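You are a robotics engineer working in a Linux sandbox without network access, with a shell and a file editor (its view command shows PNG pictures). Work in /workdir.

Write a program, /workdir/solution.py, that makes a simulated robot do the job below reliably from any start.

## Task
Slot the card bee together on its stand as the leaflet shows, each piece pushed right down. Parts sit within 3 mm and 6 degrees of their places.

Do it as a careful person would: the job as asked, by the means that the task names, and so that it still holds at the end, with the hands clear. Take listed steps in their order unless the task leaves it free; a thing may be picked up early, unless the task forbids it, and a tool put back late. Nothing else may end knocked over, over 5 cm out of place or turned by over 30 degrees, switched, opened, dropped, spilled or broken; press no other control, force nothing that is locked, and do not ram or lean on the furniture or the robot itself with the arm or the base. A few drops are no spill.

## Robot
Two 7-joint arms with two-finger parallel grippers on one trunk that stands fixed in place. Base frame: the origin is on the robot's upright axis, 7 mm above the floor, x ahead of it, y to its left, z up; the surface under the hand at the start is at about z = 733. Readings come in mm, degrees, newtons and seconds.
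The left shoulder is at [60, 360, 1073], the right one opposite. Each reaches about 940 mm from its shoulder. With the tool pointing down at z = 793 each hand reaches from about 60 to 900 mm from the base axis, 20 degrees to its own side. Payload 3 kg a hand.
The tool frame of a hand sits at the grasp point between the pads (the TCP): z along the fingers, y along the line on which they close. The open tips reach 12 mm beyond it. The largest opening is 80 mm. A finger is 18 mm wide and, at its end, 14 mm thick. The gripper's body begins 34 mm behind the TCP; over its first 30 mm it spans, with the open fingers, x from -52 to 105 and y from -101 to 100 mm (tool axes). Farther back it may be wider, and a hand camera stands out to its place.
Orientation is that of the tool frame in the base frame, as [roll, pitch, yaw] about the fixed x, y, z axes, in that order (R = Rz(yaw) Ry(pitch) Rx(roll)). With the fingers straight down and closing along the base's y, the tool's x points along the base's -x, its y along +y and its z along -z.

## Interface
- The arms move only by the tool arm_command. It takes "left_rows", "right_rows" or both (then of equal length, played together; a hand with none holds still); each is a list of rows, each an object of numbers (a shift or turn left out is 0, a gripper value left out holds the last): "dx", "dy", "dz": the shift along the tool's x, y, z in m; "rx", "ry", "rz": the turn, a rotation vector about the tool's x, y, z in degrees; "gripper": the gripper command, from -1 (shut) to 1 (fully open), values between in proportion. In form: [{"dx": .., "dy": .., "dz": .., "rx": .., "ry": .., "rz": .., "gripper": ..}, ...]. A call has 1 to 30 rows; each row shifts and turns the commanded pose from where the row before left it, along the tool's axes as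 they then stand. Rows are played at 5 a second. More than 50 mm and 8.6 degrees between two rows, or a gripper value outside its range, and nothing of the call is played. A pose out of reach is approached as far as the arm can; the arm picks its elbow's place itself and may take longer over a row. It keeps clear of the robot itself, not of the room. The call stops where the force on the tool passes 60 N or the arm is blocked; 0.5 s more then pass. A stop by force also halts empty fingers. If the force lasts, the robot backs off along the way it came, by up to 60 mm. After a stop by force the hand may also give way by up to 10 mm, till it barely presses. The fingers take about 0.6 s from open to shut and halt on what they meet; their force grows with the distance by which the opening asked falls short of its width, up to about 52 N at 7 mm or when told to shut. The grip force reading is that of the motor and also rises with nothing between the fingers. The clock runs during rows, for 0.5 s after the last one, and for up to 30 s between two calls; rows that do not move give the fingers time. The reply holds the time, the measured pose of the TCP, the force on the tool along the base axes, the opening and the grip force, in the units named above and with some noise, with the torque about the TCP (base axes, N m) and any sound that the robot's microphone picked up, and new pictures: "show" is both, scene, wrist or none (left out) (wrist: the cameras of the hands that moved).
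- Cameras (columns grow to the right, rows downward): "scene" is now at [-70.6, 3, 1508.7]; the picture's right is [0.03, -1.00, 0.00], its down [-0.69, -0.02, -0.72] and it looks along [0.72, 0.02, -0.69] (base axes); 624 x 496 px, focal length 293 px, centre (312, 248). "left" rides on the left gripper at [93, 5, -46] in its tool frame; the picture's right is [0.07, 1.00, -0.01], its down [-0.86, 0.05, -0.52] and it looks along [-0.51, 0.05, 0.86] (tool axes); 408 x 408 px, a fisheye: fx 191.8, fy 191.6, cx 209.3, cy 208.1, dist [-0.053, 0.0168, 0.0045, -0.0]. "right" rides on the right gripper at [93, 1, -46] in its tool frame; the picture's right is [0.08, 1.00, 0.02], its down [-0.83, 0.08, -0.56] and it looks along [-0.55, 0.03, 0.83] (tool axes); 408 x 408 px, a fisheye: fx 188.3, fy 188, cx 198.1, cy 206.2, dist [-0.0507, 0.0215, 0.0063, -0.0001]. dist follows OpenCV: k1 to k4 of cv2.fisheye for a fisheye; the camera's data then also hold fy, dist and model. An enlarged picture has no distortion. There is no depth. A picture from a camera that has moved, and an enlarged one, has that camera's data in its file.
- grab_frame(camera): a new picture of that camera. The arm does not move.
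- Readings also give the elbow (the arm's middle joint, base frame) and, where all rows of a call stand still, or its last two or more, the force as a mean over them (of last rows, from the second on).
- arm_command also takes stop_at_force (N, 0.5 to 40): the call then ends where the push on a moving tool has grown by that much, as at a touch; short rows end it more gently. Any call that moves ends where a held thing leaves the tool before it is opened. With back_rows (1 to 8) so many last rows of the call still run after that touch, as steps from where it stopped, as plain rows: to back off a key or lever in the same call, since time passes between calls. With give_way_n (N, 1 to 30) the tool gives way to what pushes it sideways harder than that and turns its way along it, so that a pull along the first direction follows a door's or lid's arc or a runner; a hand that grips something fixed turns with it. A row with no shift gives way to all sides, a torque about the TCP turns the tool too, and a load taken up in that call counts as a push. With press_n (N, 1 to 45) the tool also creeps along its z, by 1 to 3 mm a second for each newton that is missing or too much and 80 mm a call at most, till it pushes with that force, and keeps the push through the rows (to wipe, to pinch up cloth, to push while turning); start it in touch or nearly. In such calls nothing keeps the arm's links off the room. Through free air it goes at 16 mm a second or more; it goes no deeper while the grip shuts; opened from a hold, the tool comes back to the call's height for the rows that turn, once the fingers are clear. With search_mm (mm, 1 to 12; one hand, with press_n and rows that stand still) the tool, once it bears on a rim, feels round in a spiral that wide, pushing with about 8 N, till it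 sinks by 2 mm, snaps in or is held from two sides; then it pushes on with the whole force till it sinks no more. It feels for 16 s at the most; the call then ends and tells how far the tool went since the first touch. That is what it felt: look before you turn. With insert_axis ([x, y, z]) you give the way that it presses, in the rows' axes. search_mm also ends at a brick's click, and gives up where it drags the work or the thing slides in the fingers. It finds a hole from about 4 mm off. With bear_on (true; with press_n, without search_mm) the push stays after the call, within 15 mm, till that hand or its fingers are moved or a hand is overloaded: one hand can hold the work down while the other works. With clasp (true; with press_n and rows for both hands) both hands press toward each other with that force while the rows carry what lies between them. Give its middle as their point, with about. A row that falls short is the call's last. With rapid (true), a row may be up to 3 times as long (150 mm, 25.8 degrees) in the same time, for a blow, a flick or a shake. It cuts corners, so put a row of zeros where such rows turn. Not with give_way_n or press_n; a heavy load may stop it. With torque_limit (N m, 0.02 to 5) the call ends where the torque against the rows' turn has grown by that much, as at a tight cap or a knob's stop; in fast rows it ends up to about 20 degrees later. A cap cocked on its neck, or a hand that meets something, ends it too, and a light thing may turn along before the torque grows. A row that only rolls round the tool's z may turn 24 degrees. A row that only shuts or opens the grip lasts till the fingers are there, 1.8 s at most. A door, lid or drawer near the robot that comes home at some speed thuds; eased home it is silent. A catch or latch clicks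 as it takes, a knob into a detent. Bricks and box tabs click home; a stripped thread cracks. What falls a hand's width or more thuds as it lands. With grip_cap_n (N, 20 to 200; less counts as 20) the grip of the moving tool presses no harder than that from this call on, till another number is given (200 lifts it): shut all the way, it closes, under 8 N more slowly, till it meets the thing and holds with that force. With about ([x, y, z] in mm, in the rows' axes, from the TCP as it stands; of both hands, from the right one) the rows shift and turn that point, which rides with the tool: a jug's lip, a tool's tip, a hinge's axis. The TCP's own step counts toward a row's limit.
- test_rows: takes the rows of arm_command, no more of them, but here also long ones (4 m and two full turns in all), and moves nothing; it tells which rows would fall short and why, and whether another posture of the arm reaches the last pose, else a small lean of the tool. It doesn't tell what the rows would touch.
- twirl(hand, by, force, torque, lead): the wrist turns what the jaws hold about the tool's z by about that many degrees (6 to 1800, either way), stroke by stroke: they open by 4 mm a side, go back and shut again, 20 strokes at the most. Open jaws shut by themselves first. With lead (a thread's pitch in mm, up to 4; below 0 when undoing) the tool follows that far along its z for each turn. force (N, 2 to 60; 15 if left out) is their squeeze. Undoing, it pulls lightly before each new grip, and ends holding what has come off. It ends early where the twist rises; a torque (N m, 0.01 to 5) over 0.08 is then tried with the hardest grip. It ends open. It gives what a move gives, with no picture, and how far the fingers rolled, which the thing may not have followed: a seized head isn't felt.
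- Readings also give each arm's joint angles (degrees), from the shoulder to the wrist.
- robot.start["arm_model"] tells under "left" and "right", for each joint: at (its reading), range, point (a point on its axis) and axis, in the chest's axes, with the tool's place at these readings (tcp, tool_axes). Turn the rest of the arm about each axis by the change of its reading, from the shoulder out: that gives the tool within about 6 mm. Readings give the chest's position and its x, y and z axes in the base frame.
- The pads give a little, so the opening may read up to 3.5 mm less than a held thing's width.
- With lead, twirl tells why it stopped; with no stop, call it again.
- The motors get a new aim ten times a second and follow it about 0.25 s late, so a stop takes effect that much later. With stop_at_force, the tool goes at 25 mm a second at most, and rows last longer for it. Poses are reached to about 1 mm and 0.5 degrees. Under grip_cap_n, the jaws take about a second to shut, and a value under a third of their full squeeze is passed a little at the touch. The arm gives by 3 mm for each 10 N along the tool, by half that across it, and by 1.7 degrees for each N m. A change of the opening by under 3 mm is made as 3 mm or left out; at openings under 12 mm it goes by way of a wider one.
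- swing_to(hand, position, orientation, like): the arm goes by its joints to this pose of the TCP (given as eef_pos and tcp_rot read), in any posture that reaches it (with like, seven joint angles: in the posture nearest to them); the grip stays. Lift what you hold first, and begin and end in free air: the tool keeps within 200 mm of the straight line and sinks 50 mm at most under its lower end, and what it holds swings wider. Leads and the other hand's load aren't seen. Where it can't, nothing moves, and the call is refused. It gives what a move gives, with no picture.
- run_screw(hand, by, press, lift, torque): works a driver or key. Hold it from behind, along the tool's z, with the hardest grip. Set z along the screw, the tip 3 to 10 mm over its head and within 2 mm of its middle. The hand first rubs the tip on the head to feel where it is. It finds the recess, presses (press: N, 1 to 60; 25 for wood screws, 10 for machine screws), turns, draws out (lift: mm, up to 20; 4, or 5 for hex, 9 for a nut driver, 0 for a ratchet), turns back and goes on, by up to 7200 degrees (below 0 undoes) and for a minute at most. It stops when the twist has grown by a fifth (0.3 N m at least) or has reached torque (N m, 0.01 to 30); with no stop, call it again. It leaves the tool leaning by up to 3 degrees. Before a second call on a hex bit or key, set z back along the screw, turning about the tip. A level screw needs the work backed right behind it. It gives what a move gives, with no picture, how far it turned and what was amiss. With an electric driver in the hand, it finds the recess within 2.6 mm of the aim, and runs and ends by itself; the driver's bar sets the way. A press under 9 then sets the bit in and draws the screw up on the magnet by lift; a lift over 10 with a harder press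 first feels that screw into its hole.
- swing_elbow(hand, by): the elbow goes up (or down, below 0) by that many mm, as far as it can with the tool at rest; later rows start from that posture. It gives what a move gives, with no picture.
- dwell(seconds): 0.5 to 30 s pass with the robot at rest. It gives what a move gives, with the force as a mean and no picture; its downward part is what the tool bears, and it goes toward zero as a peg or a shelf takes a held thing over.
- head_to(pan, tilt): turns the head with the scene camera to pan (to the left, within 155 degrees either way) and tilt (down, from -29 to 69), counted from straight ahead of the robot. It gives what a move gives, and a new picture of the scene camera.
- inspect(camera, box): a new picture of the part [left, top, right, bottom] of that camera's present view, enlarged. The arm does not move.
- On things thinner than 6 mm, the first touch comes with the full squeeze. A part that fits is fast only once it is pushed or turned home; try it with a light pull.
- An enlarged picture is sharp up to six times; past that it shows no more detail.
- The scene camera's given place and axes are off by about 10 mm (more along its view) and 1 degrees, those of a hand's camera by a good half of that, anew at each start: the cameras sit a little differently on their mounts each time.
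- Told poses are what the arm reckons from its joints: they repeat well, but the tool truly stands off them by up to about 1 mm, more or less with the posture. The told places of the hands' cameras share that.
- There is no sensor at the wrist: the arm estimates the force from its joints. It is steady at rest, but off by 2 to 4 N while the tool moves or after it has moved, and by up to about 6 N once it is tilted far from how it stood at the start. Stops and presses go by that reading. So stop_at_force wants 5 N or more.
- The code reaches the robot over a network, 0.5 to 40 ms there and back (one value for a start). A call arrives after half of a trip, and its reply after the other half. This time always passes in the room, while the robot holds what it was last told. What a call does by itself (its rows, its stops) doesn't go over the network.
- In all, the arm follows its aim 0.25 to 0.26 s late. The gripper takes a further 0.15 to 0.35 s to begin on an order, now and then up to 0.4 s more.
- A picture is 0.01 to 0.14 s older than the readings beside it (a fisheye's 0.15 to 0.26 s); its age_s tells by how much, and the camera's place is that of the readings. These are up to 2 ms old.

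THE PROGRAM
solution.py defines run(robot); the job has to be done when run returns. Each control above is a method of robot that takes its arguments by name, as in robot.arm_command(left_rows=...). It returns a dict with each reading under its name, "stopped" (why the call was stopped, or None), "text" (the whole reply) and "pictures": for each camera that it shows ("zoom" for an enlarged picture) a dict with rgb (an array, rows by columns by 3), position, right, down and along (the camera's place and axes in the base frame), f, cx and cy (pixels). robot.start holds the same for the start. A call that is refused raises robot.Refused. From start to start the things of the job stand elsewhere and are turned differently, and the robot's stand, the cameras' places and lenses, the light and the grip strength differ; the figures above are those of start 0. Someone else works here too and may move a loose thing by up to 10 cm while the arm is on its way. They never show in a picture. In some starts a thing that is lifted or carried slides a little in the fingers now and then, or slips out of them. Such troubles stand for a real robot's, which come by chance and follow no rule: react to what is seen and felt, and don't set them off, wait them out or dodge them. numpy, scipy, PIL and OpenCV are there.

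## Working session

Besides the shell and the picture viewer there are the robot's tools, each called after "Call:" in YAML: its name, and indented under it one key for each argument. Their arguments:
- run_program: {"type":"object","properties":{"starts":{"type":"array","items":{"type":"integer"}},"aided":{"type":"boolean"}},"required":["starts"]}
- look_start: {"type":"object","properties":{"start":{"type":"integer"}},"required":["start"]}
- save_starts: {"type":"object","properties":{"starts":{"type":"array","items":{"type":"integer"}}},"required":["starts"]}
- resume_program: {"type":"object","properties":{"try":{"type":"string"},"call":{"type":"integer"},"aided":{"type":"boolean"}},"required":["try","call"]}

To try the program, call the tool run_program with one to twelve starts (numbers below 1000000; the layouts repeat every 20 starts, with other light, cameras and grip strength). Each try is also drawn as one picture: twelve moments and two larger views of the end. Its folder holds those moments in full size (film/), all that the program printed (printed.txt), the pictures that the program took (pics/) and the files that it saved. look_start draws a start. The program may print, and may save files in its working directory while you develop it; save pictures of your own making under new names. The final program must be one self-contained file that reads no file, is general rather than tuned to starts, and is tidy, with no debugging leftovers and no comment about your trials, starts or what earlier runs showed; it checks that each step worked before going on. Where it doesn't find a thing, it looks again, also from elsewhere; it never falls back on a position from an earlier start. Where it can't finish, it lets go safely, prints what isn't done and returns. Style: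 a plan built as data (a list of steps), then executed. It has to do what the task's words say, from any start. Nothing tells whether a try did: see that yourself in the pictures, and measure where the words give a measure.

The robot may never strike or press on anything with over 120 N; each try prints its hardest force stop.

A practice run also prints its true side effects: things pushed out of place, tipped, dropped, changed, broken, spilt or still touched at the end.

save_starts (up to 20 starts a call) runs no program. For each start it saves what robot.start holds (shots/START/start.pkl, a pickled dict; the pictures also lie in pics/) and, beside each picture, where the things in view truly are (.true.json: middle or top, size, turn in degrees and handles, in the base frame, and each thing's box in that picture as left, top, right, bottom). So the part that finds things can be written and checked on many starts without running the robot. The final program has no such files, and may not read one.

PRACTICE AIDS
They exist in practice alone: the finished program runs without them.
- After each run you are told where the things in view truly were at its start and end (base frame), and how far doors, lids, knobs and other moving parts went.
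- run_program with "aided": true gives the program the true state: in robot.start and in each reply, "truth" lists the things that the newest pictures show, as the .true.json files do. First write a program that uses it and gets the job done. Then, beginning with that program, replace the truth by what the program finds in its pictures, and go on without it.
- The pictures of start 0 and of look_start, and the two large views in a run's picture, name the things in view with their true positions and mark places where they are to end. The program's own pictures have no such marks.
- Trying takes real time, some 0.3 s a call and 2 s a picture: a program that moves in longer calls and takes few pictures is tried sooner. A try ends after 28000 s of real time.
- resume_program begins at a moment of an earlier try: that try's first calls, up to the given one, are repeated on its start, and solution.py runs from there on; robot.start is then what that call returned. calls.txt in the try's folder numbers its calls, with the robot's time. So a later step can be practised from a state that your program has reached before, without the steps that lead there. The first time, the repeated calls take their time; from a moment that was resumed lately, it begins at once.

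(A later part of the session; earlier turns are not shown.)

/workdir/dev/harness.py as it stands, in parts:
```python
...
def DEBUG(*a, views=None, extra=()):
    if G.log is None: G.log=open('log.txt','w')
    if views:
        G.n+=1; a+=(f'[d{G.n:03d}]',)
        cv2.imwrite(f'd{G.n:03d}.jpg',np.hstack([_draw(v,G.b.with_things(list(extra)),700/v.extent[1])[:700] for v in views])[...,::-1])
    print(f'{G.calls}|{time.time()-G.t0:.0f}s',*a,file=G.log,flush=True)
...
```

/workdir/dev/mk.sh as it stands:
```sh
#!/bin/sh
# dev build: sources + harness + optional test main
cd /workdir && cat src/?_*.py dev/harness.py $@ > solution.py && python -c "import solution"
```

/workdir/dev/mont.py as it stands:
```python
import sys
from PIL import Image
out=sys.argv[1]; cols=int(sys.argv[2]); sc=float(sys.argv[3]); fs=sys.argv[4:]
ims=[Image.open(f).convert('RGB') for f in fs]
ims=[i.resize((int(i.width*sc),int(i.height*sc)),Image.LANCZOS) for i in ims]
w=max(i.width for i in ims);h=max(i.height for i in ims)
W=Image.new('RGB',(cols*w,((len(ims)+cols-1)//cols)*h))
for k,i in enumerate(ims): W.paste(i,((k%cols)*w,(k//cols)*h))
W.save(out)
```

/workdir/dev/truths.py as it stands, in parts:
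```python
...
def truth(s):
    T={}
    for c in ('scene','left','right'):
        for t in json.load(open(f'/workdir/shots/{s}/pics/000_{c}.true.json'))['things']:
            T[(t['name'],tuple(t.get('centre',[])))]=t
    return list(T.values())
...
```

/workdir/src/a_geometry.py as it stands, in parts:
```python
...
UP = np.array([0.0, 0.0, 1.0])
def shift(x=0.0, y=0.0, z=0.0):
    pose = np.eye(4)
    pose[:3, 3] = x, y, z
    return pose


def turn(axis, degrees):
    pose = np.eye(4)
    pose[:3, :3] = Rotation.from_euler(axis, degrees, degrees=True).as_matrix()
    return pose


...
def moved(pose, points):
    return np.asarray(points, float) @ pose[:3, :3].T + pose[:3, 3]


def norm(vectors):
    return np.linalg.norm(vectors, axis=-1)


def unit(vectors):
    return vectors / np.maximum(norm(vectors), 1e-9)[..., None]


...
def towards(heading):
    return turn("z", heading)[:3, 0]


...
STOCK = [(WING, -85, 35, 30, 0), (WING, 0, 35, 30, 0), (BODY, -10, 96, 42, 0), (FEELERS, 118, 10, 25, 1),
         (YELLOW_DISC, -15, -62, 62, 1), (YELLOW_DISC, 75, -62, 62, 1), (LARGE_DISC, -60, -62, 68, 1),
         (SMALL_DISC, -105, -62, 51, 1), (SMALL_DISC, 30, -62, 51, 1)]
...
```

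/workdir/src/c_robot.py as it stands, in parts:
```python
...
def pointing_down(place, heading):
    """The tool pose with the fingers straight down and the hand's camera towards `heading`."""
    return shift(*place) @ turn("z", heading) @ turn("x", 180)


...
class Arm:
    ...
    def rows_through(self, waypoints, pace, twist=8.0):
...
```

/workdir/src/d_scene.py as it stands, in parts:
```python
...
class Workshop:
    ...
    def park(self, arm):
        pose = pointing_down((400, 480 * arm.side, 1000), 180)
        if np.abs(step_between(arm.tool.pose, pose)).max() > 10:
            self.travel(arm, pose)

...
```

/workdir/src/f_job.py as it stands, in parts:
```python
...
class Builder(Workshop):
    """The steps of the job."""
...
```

```bash
cd /workdir && cat > dev/t_edge.py <<'E'

def MAIN(robot):
    b=Builder(robot); L=b.arms['left']; b.park(L)
    first=True
    for cx,cy in [(170,860),(250,860),(220,600),(240,660),(410,570),(330,700),(430,780),(280,780)]:
        out=[]
        for edge,(dx,dy),inl in (('F',(-15,-65),0),('L',(65,15),-90)):
            for skew in (0,20,35):
                h=inl+(-skew if edge=='F' else skew)
                tcp=np.array([cx+dx,cy+dy,738.]); foot=tcp+55*towards(h)
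                up=pointing_down(foot+60*UP,h+270)
                def arc(t): return shift(*foot)@turn('z',h)@turn('y',-t)@turn('z',-h)@shift(*-foot)@up
                way=[shift(z=100)@up]+[arc(t)@shift(z=-35) for t in (0,30,60,90)]+[arc(t) for t in (90,60,30,0)]
                rows=L.rows_through(way,2000,100)
                r=robot.test_rows(left_rows=rows)
                if first: print({k:v for k,v in r.items() if k not in ('pictures',)}); first=False
                DEBUG(cx,cy,edge,skew,len(rows),r['text'][:260].replace('\n',' | '))
E
dev/mk.sh dev/t_edge.py
```

```text
(no output)
```

Call:
run_program:
  starts: [0]
  aided: true

```text
start 0: the program ran to its end; ended at 3 s after 49 calls; force stops 0; side effects: none; picture: runs/014_start0/film.png
truly, at the start (base frame, mm): bee stand middle [772.0, -199.0, 748.0], turned -87.0 degrees; card bee body middle [773.0, 155.0, 782.0], turned -80.0 degrees; small black card disc middle [597.0, 191.0, 764.0], turned 106.0 degrees; yellow card disc middle [620.0, 110.0, 770.0], turned 106.0 degrees; large black card disc middle [608.0, 150.0, 774.0], turned 106.0 degrees; yellow card disc middle [643.0, 28.0, 770.0], turned 106.0 degrees; small black card disc middle [638.0, 57.0, 764.0], turned 113.0 degrees; card wing middle [690.0, 198.0, 779.0], turned -74.0 degrees; card wing middle [711.0, 121.0, 779.0], turned -74.0 degrees; card feeler piece middle [717.0, 16.0, 770.0], turned -79.0 degrees; bee parts rack middle [679.0, 112.0, 744.0], turned -74.0 degrees
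truly, at the end (base frame, mm): bee stand middle [772.0, -199.0, 748.0], turned -87.0 degrees; card bee body middle [773.0, 155.0, 782.0], turned -80.0 degrees; small black card disc middle [597.0, 191.0, 764.0], turned 106.0 degrees; yellow card disc middle [620.0, 110.0, 770.0], turned 106.0 degrees; large black card disc middle [608.0, 150.0, 774.0], turned 106.0 degrees; yellow card disc middle [643.0, 28.0, 770.0], turned 106.0 degrees; small black card disc middle [638.0, 57.0, 764.0], turned 113.0 degrees; card wing middle [690.0, 198.0, 779.0], turned -74.0 degrees; card wing middle [711.0, 121.0, 779.0], turned -74.0 degrees; card feeler piece middle [717.0, 16.0, 770.0], turned -79.0 degrees; bee parts rack middle [679.0, 112.0, 744.0], turned -74.0 degrees
{'stopped': None, 'text': 'every row is in reach', 'every row is in reach': '', 'truth': [{'name': 'bee stand', 'centre': [772.0, -199.0, 748.0], 'size': [132.0, 85.0, 30.0], 'yaw': -87.0, 'tilt': 0, 'foot_top_z': [733.0, 763.0]}, {'name': 'card bee body', 'centre': [773.0, 155.0, 782.0], 'size': [190.0, 3.0, 83.0], 'yaw': -80.0, 'tilt': 0, 'foot_top_z': [741.0, 823.0]}, {'name': 'small black card disc', 'centre': [597.0, 191.0, 764.0], 'size': [3.0, 51.0, 47.0], 'yaw': 106.0, 'tilt': 0, 'foot_top_z': [741.0, 788.0]}, {'name': 'yellow card disc', 'centre': [620.0, 110.0, 770.0], 'size': [3.0, 64.0, 59.0], 'yaw': 106.0, 'tilt': 0, 'foot_top_z': [741.0, 800.0]}, {'name': 'large black card disc', 'centre': [608.0, 150.0, 774.0], 'size': [3.0, 72.0, 66.0], 'yaw': 106.0, 'tilt': 0, 'foot_top_z': [741.0, 807.0]}, {'name': 'yellow card disc', 'centre': [643.0, 28.0, 770.0], 'size': [3.0, 64.0, 59.0], 'yaw': 106.0, 'tilt': 0, 'foot_top_z': [741.0, 800.0]}, {'name': 'small black card disc', 'centre': [638.0, 57.0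, 764.0], 'size': [3.0, 51.0, 47.0], 'yaw': 113.0, 'tilt': 0, 'foot_top_z': [741.0, 788.0]}, {'name': 'card wing', 'centre': [690.0, 198.0, 779.0], 'size': [54.0, 3.0, 75.0], 'yaw': -74.0, 'tilt': 0, 'foot_top_z': [740.0, 818.0]}, {'name': 'card wing', 'centre': [711.0, 121.0, 779.0], 'size': [54.0, 3.0, 75.0], 'yaw': -74.0, 'tilt': 0, 'foot_top_z': [740.0, 818.0]}, {'name': 'card feeler piece', 'centre': [717.0, 16.0, 770.0], 'size': [3.0, 49.0, 58.0], 'yaw': -79.0, 'tilt': 0, 'foot_top_z': [741.0, 799.0]}, {'name': 'bee parts rack', 'centre': [679.0, 112.0, 744.0], 'size': [264.0, 221.0, 23.0], 'yaw': -74.0, 'tilt': 0, 'foot_top_z': [733.0, 756.0]}]}
```

```bash
cd /workdir && cut -c1-230 runs/014_start0/log.txt
```

```text
2|1s 170 860 F 0 9 every row is in reach
3|2s 170 860 F 20 9 every row is in reach
4|2s 170 860 F 35 9 every row is in reach
5|2s 170 860 L 0 9 left hand would fall short: row 5, 6, 7 (row 5: the arm is stretched; short by 43.0 mm and 26.0 degrees; another posture of the arm reaches the last pose)
6|2s 170 860 L 20 9 left hand would fall short: row 5, 6, 7 (row 5: the arm is stretched; short by 29.0 mm and 17.0 degrees; another posture of the arm reaches the last pose)
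7|3s 170 860 L 35 9 left hand would fall short: row 5 (row 5: the arm is stretched; short by 9.0 mm and 5.0 degrees; another posture of the arm reaches the last pose)
8|3s 250 860 F 0 9 every row is in reach
9|3s 250 860 F 20 9 every row is in reach
10|3s 250 860 F 35 9 every row is in reach
11|3s 250 860 L 0 9 left hand would fall short: row 5, 6, 7 (row 5: the arm is stretched; short by 51.0 mm and 31.0 degrees; another posture of the arm reaches the last pose)
12|4s 250 860 L 20 9 left hand would fall short: row 5, 6, 7 (row 5: the arm is stretched; short by 33.0 mm and 20.0 degrees; another posture of the arm reaches the last pose)
13|4s 250 860 L 35 9 left hand would fall short: row 5 (row 5: the arm is stretched; short by 9.0 mm and 6.0 degrees; another posture of the arm reaches the last pose)
14|4s 220 600 F 0 9 left hand would fall short: row 3, 4, 5, 6, 7, 8 (row 3: joint 4 at its end (1 is at the shoulder); short by 43.0 mm and 26.0 degrees; another posture of the arm reaches the last pose)
15|5s 220 600 F 20 9 left hand would fall short: row 1, 2, 3, 4, 5, 6, 7, 8, 9 (row 1: joint 2, 4 at its end (1 is at the shoulder); short by 6.0 mm and 2.0 degrees; another posture of the arm reaches the last pose)
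16|5s 220 600 F 35 9 left hand would fall short: row 1, 2, 3, 4, 5, 6, 7, 8, 9 (row 1: joint 2, 4 at its end (1 is at the shoulder); short by 23.0 mm and 7.0 degrees; another posture of the arm reaches the last pose)
17|5s 220 600 L 0 9 every row is in reach
18|5s 220 600 L 20 9 every row is in reach
19|5s 220 600 L 35 9 every row is in reach
20|5s 240 660 F 0 9 left hand would fall short: row 5, 6, 7 (row 5: the arm would meet the robot's body; short by 11.0 mm and 7.0 degrees; another posture of the arm reaches the last pose)
21|5s 240 660 F 20 9 every row is in reach
22|6s 240 660 F 35 9 every row is in reach
23|6s 240 660 L 0 9 every row is in reach
24|6s 240 660 L 20 9 every row is in reach
25|6s 240 660 L 35 9 every row is in reach
26|6s 410 570 F 0 9 left hand would fall short: row 5, 6, 7 (row 5: the arm would meet the robot's body; short by 15.0 mm and 10.0 degrees; another posture of the arm reaches the last pose)
27|6s 410 570 F 20 9 every row is in reach
28|6s 410 570 F 35 9 every row is in reach
29|7s 410 570 L 0 9 every row is in reach
30|7s 410 570 L 20 9 every row is in reach
31|7s 410 570 L 35 9 every row is in reach
32|7s 330 700 F 0 9 every row is in reach
33|7s 330 700 F 20 9 every row is in reach
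34|7s 330 700 F 35 9 every row is in reach
35|7s 330 700 L 0 9 every row is in reach
36|7s 330 700 L 20 9 every row is in reach
37|7s 330 700 L 35 9 every row is in reach
38|7s 430 780 F 0 9 every row is in reach
39|7s 430 780 F 20 9 every row is in reach
40|7s 430 780 F 35 9 every row is in reach
41|8s 430 780 L 0 9 left hand would fall short: row 4, 5, 6, 7 (row 4: the arm is stretched; short by 3.0 mm and 2.0 degrees; another posture of the arm reaches the last pose)
42|8s 430 780 L 20 9 left hand would fall short: row 5, 6 (row 5: the arm is stretched; short by 21.0 mm and 14.0 degrees; another posture of the arm reaches the last pose)
43|8s 430 780 L 35 9 every row is in reach
44|8s 280 780 F 0 9 every row is in reach
45|8s 280 780 F 20 9 every row is in reach
46|8s 280 780 F 35 9 every row is in reach
47|9s 280 780 L 0 9 left hand would fall short: row 5, 6 (row 5: the arm is stretched; short by 23.0 mm and 15.0 degrees; another posture of the arm reaches the last pose)
48|9s 280 780 L 20 9 every row is in reach
49|9s 280 780 L 35 9 every row is in reach
```

```bash
cd /workdir && grep -v route runs/013_start29/log.txt | cut -c1-230 | sed -n '22,60p'; sed -n '160,168p' runs/013_start29/calls.txt | cut -c1-220
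```

```text
120|189s ===== rear yellow disc
124|192s take yellow disc [-0.1 -0.6  0.  -0.3 -0.   0.2] 0.7607842922210692 [d013]
130|207s sight [-0.3  0.3  0.1  0.   0.   0. ] [-0.  -0.2  0.7 -0.3  0.3 -0.2] [ 0.   0.   0.   0.1 -0.1 -0. ] [0.1 0.3 0.8] [0.92, 0.91, 0.91, 0.74] [d014]
134|213s sight [ 0.3 -0.7  0.1  0.   0.  -0.1] [-0.7 -0.3  0.  -0.1 -0.3  0. ] [ 0.   0.1 -0.1  0.  -0.   0. ] [-0.5 -0.2  0.9] [0.91, 0.91, 0.85, 0.74] [d015]
137|220s insert True [-0.1  0.3 -0.4  0.2 -0.1 -0.2] [ 1.3 -1.5  1.7] 1.9
142|225s seated [ 0.1  0.  -0.1  0.2  0.   0.1] [0.93, 0.92, 0.61, 0.92, 0.93] [d016]
142|225s ===== front small disc
146|229s take small black disc [-0.1 -0.4  0.  -0.5  0.  -0. ] 0.7534883499145507 [d017]
152|245s sight [ 0.  -0.6  0.6  0.   0.  -0. ] [-1.  -0.2  0.4 -0.5  1.8  0.1] [-0.   0.2  0.1 -0.1 -0.3 -0. ] [-1.  -0.2  0.7] [0.9, 0.88, 0.89, 0.72] [d018]
156|250s sight [ 0.   0.7  0.   0.   0.  -0.1] [ 0.7 -0.1  0.1 -0.2 -0.4  0. ] [ 0.   0.1 -0.2  0.   0.1  0.1] [-0.6  0.2  1.1] [0.83, 0.9, 0.86, 0.71] [d019]
162|260s insert True [-0.6 -0.5 -0.3 -0.4  0.1  0.1] [ 0.1 -0.1  4.4] 1.9
167|265s seated [ 0.   0.3 -0.   0.4 -0.2 -6.1] [0.91, 0.86, 0.91, 0.2, 0.79, 0.95] [d020]
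167|265s ===== rear small disc
171|269s take small black disc [-0.1 -0.9  0.  -0.4  0.  -0. ] 0.7534883499145507 [d021]
177|284s sight [-0.1 -0.7  0.8  0.   0.   0.1] [-1.2 -0.2  1.  -0.3 -0.3  0.2] [-0.1 -0.2  0.2  0.1  0.1 -0. ] [-0.9 -0.5  0.9] [0.89, 0.91, 0.82, 0.72] [d022]
181|289s sight [ 0.5  0.2  0.2  0.   0.  -0.1] [-0.5  0.1  0.5 -0.2 -0.4 -0.1] [-0.   0.  -0.   0.   0.1  0.2] [-0.4 -0.8  0.9] [0.89, 0.91, 0.87, 0.72] [d023]
187|299s insert True [-0.   0.4 -0.6 -0.2  0.1 -0.3] [-0.7 -0.9  0.7] 1.9
192|303s seated [-0.1 -0.2  0.  -0.1 -0.1 -0.1] [0.93, 0.9, 0.69, 0.94, 0.91, 0.96, 0.91] [d024]
192|303s ===== feelers onto the head
196|306s take feeler piece [-0.1 -1.3 -0.  -0.9 -0.   1. ] 0.5422357082366943 [d025]
205|329s sight [-0.2  0.4  0.6  0.   0.  -0. ] [-1.5 -0.2  2.1  0.2  0.2 -0.2] [ 0.3  0.5 -0.3 -0.2 -0.1  0. ] [0.1 0.3 1.1] [0.9, 0.89, 0.85, 0.72] [d026]
209|338s sight [ 0.5 -0.1 -0.9  0.   0.   0.1] [-0.7 -0.1 -0.  -0.1  0.1  0.1] [ 0.1  0.1 -0.  -0.   0.   0. ] [-0.5  0.1  1. ] [0.67, 0.92, 0.87, 0.76] [d027]
213|349s insert True [-0.8 -1.  -1.6 -0.3  0.   0.1] [-0.9  0.9  4.6] 3.0
218|357s seated [ 0.   0.7  0.1  0.  -0.1 -4.7] [0.93, 0.89, 0.96, 0.86, 0.0, 0.59, 0.92, 0.14] [d028]
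218|357s ===== far wing
222|362s take wing [ 0.1 -1.3  0.  -0.1  0.   2.2] 0.33993127346038815 [d029]
223|365s END k 0.97 z 748.2 brink [263.2   0.4 748.2] -6.0 cpu 31
160 223.4 s arm_command
161 225.1 s arm_command
162 227.4 s arm_command
163 228.6 s arm_command
164 230.3 s arm_command
165 231.3 s arm_command
166 231.3 s inspect
167 231.4 s inspect
168 233.2 s arm_command
```

```bash
cd /workdir/dev && cat truths.py | head -20; cat > t_lay.py <<'E'
from ld import *
from truths import truth
S=np.array([60,360.])
for s in range(20):
    T=truth(s); R=[t for t in T if 'rack' in t['name']][0]; St=[t for t in T if 'stand' in t['name']][0]
    k=1.05
    P=shift(*R['centre'][:2])@turn('z',R['yaw'])
    way=unit(moved(P,(-140,-117.5,0))-P[:3,3])
    pl=moved(P,np.array([(x,y,0) for _,x,y,*_ in STOCK])*k)
    need=next(l for l in range(0,300,2) if norm((pl+l*way)[:,:2]-S).max()<778)
    edge=R['centre'][0]-390
    outline=np.array(list(itertools.product((-105,-50,0,50,100),(-42,42),[0])))*k
    slots=np.array([(-76,-17,0),(-76,17,0),(60,-15,0),(60,15,0)])*k
    res=[]
    for L in (need,need+40,need+80):
        Pi=np.linalg.inv(shift(*L*way)@P); best=None
        for x,y in itertools.product(range(320,760,10),range(-520,200,10)):
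            Q=shift(x,y)@turn('z',-65)
            if norm(moved(Q,slots)[:,:2]-S).max()>765: continue
            gap=min(norm(np.maximum(np.abs(moved(M@Q,outline)[:,:2])-np.array([140,117.5])*k,0)).min() for M in (Pi,np.linalg.inv(P)))
            if gap<85: continue
            c=max(0,260-(x-edge))+max(0,130-gap)
            if best is None or c<best[0]: best=(round(c),x,y,round(x-edge),round(gap))
        res.append(best)
    print(s,R['centre'][:2],R['yaw'],St['centre'][:2],need,res)
E
python t_lay.py
```

```text
import json,pickle,os,numpy as np
def truth(s):
    T={}
    for c in ('scene','left','right'):
        for t in json.load(open(f'/workdir/shots/{s}/pics/000_{c}.true.json'))['things']:
            T[(t['name'],tuple(t.get('centre',[])))]=t
    return list(T.values())
STARTS=sorted((int(x) for x in os.listdir('/workdir/shots')),key=lambda s:(s%20,s))
if __name__=='__main__':
  for s in STARTS:
    T=truth(s)
    rk=[t for t in T if t['name']=='bee parts rack'][0]; st=[t for t in T if t['name']=='bee stand'][0]
    k=rk['size'][0]/280
    a=np.radians(rk['yaw']);R=np.array([[np.cos(a),-np.sin(a)],[np.sin(a),np.cos(a)]])
    o=f"{s:3d} k{k:.2f} rk{rk['centre'][0]:.0f},{rk['centre'][1]:.0f},{rk['yaw']:.0f} z{rk['foot_top_z'][0]:.0f} st{st['centre'][0]:.0f},{st['centre'][1]:.0f},{st['yaw']:.0f}|"
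    for t in T:
        if 'card' in t['name']:
            q=R.T@(np.array(t['centre'][:2])-rk['centre'][:2])/k
            o+=f" {t['name'].replace('card ','')[0]}{q[0]:.0f},{q[1]:.0f},{(t['yaw']-rk['yaw']+90)%360-90:.0f}"+(f"T{t['tilt']}" if t['tilt'] else '')
    print(o)
0 [679.0, 112.0] -74.0 [772.0, -199.0] 0 [(74, 480, -200, 191, 125), (94, 460, -210, 171, 125), (106, 450, -220, 161, 123)]
1 [699.0, 133.0] -77.0 [718.0, -176.0] 0 [(78, 500, -180, 191, 121), (93, 480, -200, 171, 126), (101, 480, -200, 171, 118)]
2 [759.0, 107.0] -108.0 [724.0, -183.0] 108 [(136, 500, -180, 131, 123), (136, 500, -180, 131, 123), (136, 500, -180, 131, 123)]
3 [642.0, 206.0] -88.0 [666.0, -46.0] 0 [(22, 500, -180, 248, 120), (22, 500, -180, 248, 120), (22, 500, -180, 248, 120)]
4 [715.0, -110.0] -96.0 [653.0, -367.0] 126 [(213, 380, -260, 55, 122), (219, 380, -260, 55, 116), (223, 380, -260, 55, 112)]
5 [613.0, 200.0] -76.0 [646.0, -96.0] 0 [(11, 480, -200, 257, 122), (11, 480, -200, 257, 122), (11, 480, -200, 257, 122)]
6 [748.0, 145.0] -75.0 [757.0, -151.0] 28 [(98, 520, -160, 162, 133), (114, 510, -170, 152, 124), (121, 500, -180, 142, 127)]
7 [656.0, 3.0] -94.0 [651.0, -302.0] 6 [(141, 400, -250, 134, 115), (146, 380, -260, 114, 130), (151, 380, -260, 114, 125)]
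8 [628.0, -66.0] -103.0 [627.0, -340.0] 26 [(169, 340, -280, 102, 119), (170, 340, -280, 102, 118), (169, 340, -280, 102, 119)]
9 [656.0, 79.0] -99.0 [597.0, -219.0] 0 [(113, 420, -240, 154, 123), (113, 420, -240, 154, 123), (113, 420, -240, 154, 123)]
10 [726.0, 113.0] -84.0 [709.0, -172.0] 24 [(111, 490, -190, 154, 125), (119, 480, -200, 144, 127), (117, 480, -200, 144, 129)]
11 [644.0, 73.0] -99.0 [672.0, -214.0] 0 [(114, 400, -250, 146, 132), (114, 400, -250, 146, 132), (114, 400, -250, 146, 132)]
12 [694.0, 32.0] -99.0 [690.0, -243.0] 36 [(144, 420, -240, 116, 131), (144, 420, -240, 116, 134), (141, 430, -230, 126, 123)]
13 [616.0, 103.0] -70.0 [629.0, -161.0] 0 [(56, 430, -230, 204, 131), (75, 420, -240, 194, 121), (87, 400, -250, 174, 129)]
14 [715.0, 58.0] -84.0 [738.0, -195.0] 30 [(129, 460, -210, 135, 126), (141, 450, -220, 125, 124), (150, 450, -220, 125, 115)]
15 [685.0, 103.0] -72.0 [677.0, -206.0] 0 [(76, 480, -200, 185, 129), (95, 460, -210, 165, 131), (112, 450, -220, 155, 123)]
16 [654.0, 184.0] -78.0 [676.0, -115.0] 0 [(44, 480, -200, 216, 132), (44, 480, -200, 216, 132), (44, 480, -200, 216, 132)]
17 [760.0, 74.0] -104.0 [696.0, -200.0] 112 [(144, 490, -190, 120, 126), (144, 490, -190, 120, 126), (144, 490, -190, 120, 126)]
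18 [603.0, 175.0] -73.0 [645.0, -124.0] 0 [(23, 450, -220, 237, 131), (23, 450, -220, 237, 131), (23, 450, -220, 237, 131)]
19 [694.0, 112.0] -92.0 [722.0, -169.0] 0 [(106, 460, -210, 156, 128), (107, 460, -210, 156, 127), (106, 460, -210, 156, 128)]
```

```bash
cd /workdir/dev && cat > t_lay.py <<'E'
from ld import *
from truths import truth
S=np.array([60,360.])
for s in range(20):
    T=truth(s); R=[t for t in T if 'rack' in t['name']][0]; St=[t for t in T if 'stand' in t['name']][0]
    k=1.05
    P=shift(*R['centre'][:2])@turn('z',R['yaw']); Pi=np.linalg.inv(P)
    pl=moved(P,np.array([(x,y,0) for _,x,y,*_ in STOCK])*k)
    edge=R['centre'][0]-390
    outline=np.array([(-103,0,0),(-76,26,0),(-76,-26,0),(-70,45,0),(-70,-45,0),(0,45,0),(0,-45,0),(70,45,0),(70,-45,0),(99,0,0)])*k
    slots=np.array([(-76,-17,0),(-76,17,0),(60,-15,0),(60,15,0)])*k
    Q=np.array([shift(x,y)@turn('z',-65) for x,y in itertools.product(range(320,760,10),range(-520,200,10))])
    Q=np.array([q for q in Q if norm(moved(q,slots)[:,:2]-S).max()<765])
    pts=np.array([moved(q,outline) for q in Q])
    off=lambda p:norm(np.maximum(np.abs(moved(Pi,p)[...,:2])-np.array([140,117.5])*k,0)).min(axis=1)
    ok=off(pts)>10; Q=Q[ok]; pts=pts[ok]; inl=Q[:,0,3]-edge
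    res=[]
    for dx,dy in itertools.product(range(0,-150,-20),range(0,420,20)):
        d=np.array([dx,dy,0])
        if norm((pl+d)[:,:2]-S).max()>778: continue
        gap=moved(Pi,pts-d)[...,0].min(axis=1)-140*k
        c=np.maximum(0,260-inl)+np.maximum(0,130-gap)+1000*(gap<75)+0.15*norm(d)+40*(norm(d)>0)
        i=c.argmin(); res.append((round(c[i]),dx,dy,Q[i,:2,3].tolist(),round(inl[i]),round(gap[i])))
    print(s,R['centre'][:2],R['yaw'],St['centre'][:2],min(res),res[0] if res[0][1:3]==(0,0) else '')
E
python t_lay.py
```

```text
0 [679.0, 112.0] -74.0 [772.0, -199.0] (67, -20, 180, [550.0, -140.0], 261, 131) (1177, 0, 0, [550.0, -140.0], 261, -47)
1 [699.0, 133.0] -77.0 [718.0, -176.0] (65, -40, 160, [570.0, -120.0], 261, 130) (1165, 0, 0, [570.0, -120.0], 261, -35)
2 [759.0, 107.0] -108.0 [724.0, -183.0] (111, -40, 140, [580.0, -100.0], 211, 140) 
3 [642.0, 206.0] -88.0 [666.0, -46.0] (7, 0, 0, [510.0, -170.0], 258, 125) (7, 0, 0, [510.0, -170.0], 258, 125)
4 [715.0, -110.0] -96.0 [653.0, -367.0] (176, -40, 340, [500.0, -130.0], 175, 137) 
5 [613.0, 200.0] -76.0 [646.0, -96.0] (30, 0, 0, [480.0, -200.0], 257, 103) (30, 0, 0, [480.0, -200.0], 257, 103)
6 [748.0, 145.0] -75.0 [757.0, -151.0] (74, -100, 200, [620.0, -60.0], 262, 130) 
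7 [656.0, 3.0] -94.0 [651.0, -302.0] (93, -20, 180, [500.0, -180.0], 234, 130) 
8 [628.0, -66.0] -103.0 [627.0, -340.0] (115, 0, 180, [450.0, -220.0], 212, 131) 
9 [656.0, 79.0] -99.0 [597.0, -219.0] (60, 0, 120, [530.0, -150.0], 264, 128) (115, 0, 0, [450.0, -220.0], 184, 91)
10 [726.0, 113.0] -84.0 [709.0, -172.0] (76, -20, 200, [590.0, -90.0], 254, 139) 
11 [644.0, 73.0] -99.0 [672.0, -214.0] (58, 0, 120, [520.0, -160.0], 266, 131) (111, 0, 0, [450.0, -220.0], 196, 83)
12 [694.0, 32.0] -99.0 [690.0, -243.0] (101, -20, 180, [530.0, -150.0], 226, 143) 
13 [616.0, 103.0] -70.0 [629.0, -161.0] (63, -60, 140, [490.0, -190.0], 264, 130) (1153, 0, 0, [490.0, -190.0], 264, -23)
14 [715.0, 58.0] -84.0 [738.0, -195.0] (98, -20, 220, [560.0, -130.0], 235, 142) 
15 [685.0, 103.0] -72.0 [677.0, -206.0] (71, -100, 180, [560.0, -130.0], 265, 131) (1200, 0, 0, [550.0, -140.0], 255, -65)
16 [654.0, 184.0] -78.0 [676.0, -115.0] (52, -20, 80, [530.0, -150.0], 266, 131) (85, 0, 0, [490.0, -190.0], 226, 79)
17 [760.0, 74.0] -104.0 [696.0, -200.0] (108, -40, 180, [590.0, -90.0], 220, 131) 
18 [603.0, 175.0] -73.0 [645.0, -124.0] (49, -20, 60, [480.0, -200.0], 267, 132) (74, 0, 0, [450.0, -220.0], 237, 79)
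19 [694.0, 112.0] -92.0 [722.0, -169.0] (65, -20, 140, [560.0, -130.0], 256, 142) (138, 0, 0, [480.0, -200.0], 176, 76)
```

```bash
cd /workdir && python dev/mont.py pics/m.png 3 0.8 runs/013_start29/d025.jpg runs/013_start37/d033.jpg runs/013_start37/d001.jpg && cd dev && python truths.py | head -24 | cut -d'|' -f2
```

```text
 b-16,108,-6 s-105,-61,180 y-15,-61,180 l-59,-61,180 y75,-61,180 s44,-58,187 w-84,36,0 w0,35,0 f109,11,-5
 b-16,108,-6 s-105,-61,180 y-15,-61,180 l-59,-61,180 y75,-61,180 s44,-58,187 w-84,36,0 w0,35,0 f109,11,-5
 b-16,108,-6 s-105,-61,180 y-15,-61,180 l-59,-61,180 y75,-61,180 s44,-58,187 w-84,36,0 w0,35,0 f109,11,-5
 b-11,95,0 s-104,-62,180 y-24,-57,185 l-59,-62,180 y76,-62,180 s31,-62,180 w-84,35,0 w1,35,0 f119,10,2
 b-12,95,0 s-104,-62,180 y-25,-57,185 l-60,-62,180 y75,-61,180 s30,-61,180 w-85,35,0 w-0,36,0 f118,11,2
 b-12,104,3 s-104,-61,180 y-15,-62,180 l-60,-61,180 y64,-57,174 s19,-67,170 w-85,36,0 w0,36,0 f108,19,177
 b-12,104,3 s-104,-61,180 y-15,-62,180 l-60,-61,180 y64,-57,174 s19,-67,170 w-85,36,0 w0,36,0 f108,19,177
 b-12,104,3 s-105,-62,180 y-15,-62,180 l-60,-61,180 y64,-57,175 s19,-67,170 w-85,36,0 w-0,35,0 f107,19,177
 b-12,104,3 s-104,-61,180 y-15,-62,180 l-60,-61,180 y64,-57,175 s19,-67,170 w-85,36,0 w0,36,0 f108,19,177
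 b-12,104,3 s-105,-62,180 y-15,-62,180 l-60,-61,180 y64,-57,174 s19,-67,170 w-85,36,0 w-0,35,0 f107,19,177
 b-12,104,3 s-104,-61,180 y-15,-62,180 l-60,-61,180 y64,-57,174 s19,-67,170 w-85,36,0 w0,36,0 f108,19,177
 b-4,81,-4 s-116,-69,187 y-15,-62,180 l-48,-64,172 y65,-61,175 s41,-58,186 w-85,35,0 w0,35,0 f119,9,180
 b-4,81,-4 s-116,-69,187 y-15,-62,180 l-48,-64,172 y65,-61,175 s41,-58,185 w-85,35,0 w0,35,0 f119,9,180
 b-13,108,-9 s-104,-63,180 y-15,-62,180 l-68,-66,179 y75,-62,180 s30,-62,1 w-86,34,0 w-1,35,0 f132,8,161
 b-13,108,-9 s-104,-63,180 y-15,-62,180 l-68,-66,179 y75,-62,180 s30,-62,1 w-86,34,0 w-1,35,0 f132,8,161
 b-13,108,-9 s-104,-63,180 y-15,-62,180 l-68,-66,179 y75,-62,180 s30,-62,1 w-86,34,0 w-1,35,0 f132,8,161
 b-11,95,0 s-91,-56,165 y-15,-62,180 l-61,-61,180 y88,-56,175 s43,-58,174 w-85,36,0 w-0,34,0 f108,19,184
 b-11,95,0 s-91,-56,165 y-15,-62,180 l-61,-61,180 y88,-56,175 s43,-58,174 w-84,35,0 w-0,34,0 f108,19,184
 b-11,95,0 s-91,-56,165 y-15,-62,180 l-61,-61,180 y88,-56,175 s43,-58,174 w-85,36,0 w-0,34,0 f108,19,184
 b-6,104,-4 s-106,-61,180 y-16,-62,180 l-73,-67,184 y74,-62,180 s30,-63,180 w-85,35,0 w0,35,0 f118,9,0
 b-6,104,-4 s-106,-61,180 y-16,-62,180 l-73,-67,184 y74,-62,180 s30,-63,180 w-85,35,0 w0,35,0 f118,9,0
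 b-6,104,-4 s-106,-61,180 y-16,-62,180 l-73,-67,184 y74,-62,180 s30,-63,180 w-85,35,0 w0,35,0 f118,9,0
 b-6,104,-4 s-106,-61,180 y-16,-62,180 l-73,-67,184 y74,-62,180 s30,-63,180 w-85,35,0 w0,35,0 f118,9,0
 b-6,104,-4 s-106,-61,180 y-16,-62,180 l-73,-67,184 y74,-62,180 s30,-63,180 w-85,35,0 w0,35,0 f118,9,0Traceback (most recent call last):
  File "/workdir/dev/truths.py", line 12, in <module>
    rk=[t for t in T if t['name']=='bee parts rack'][0]; st=[t for t in T if t['name']=='bee stand'][0]
       ~~~~~~~~~~~~~~~~~~~~~~~~~~~~~~~~~~~~~~~~~~~~~^^^
IndexError: list index out of range
```

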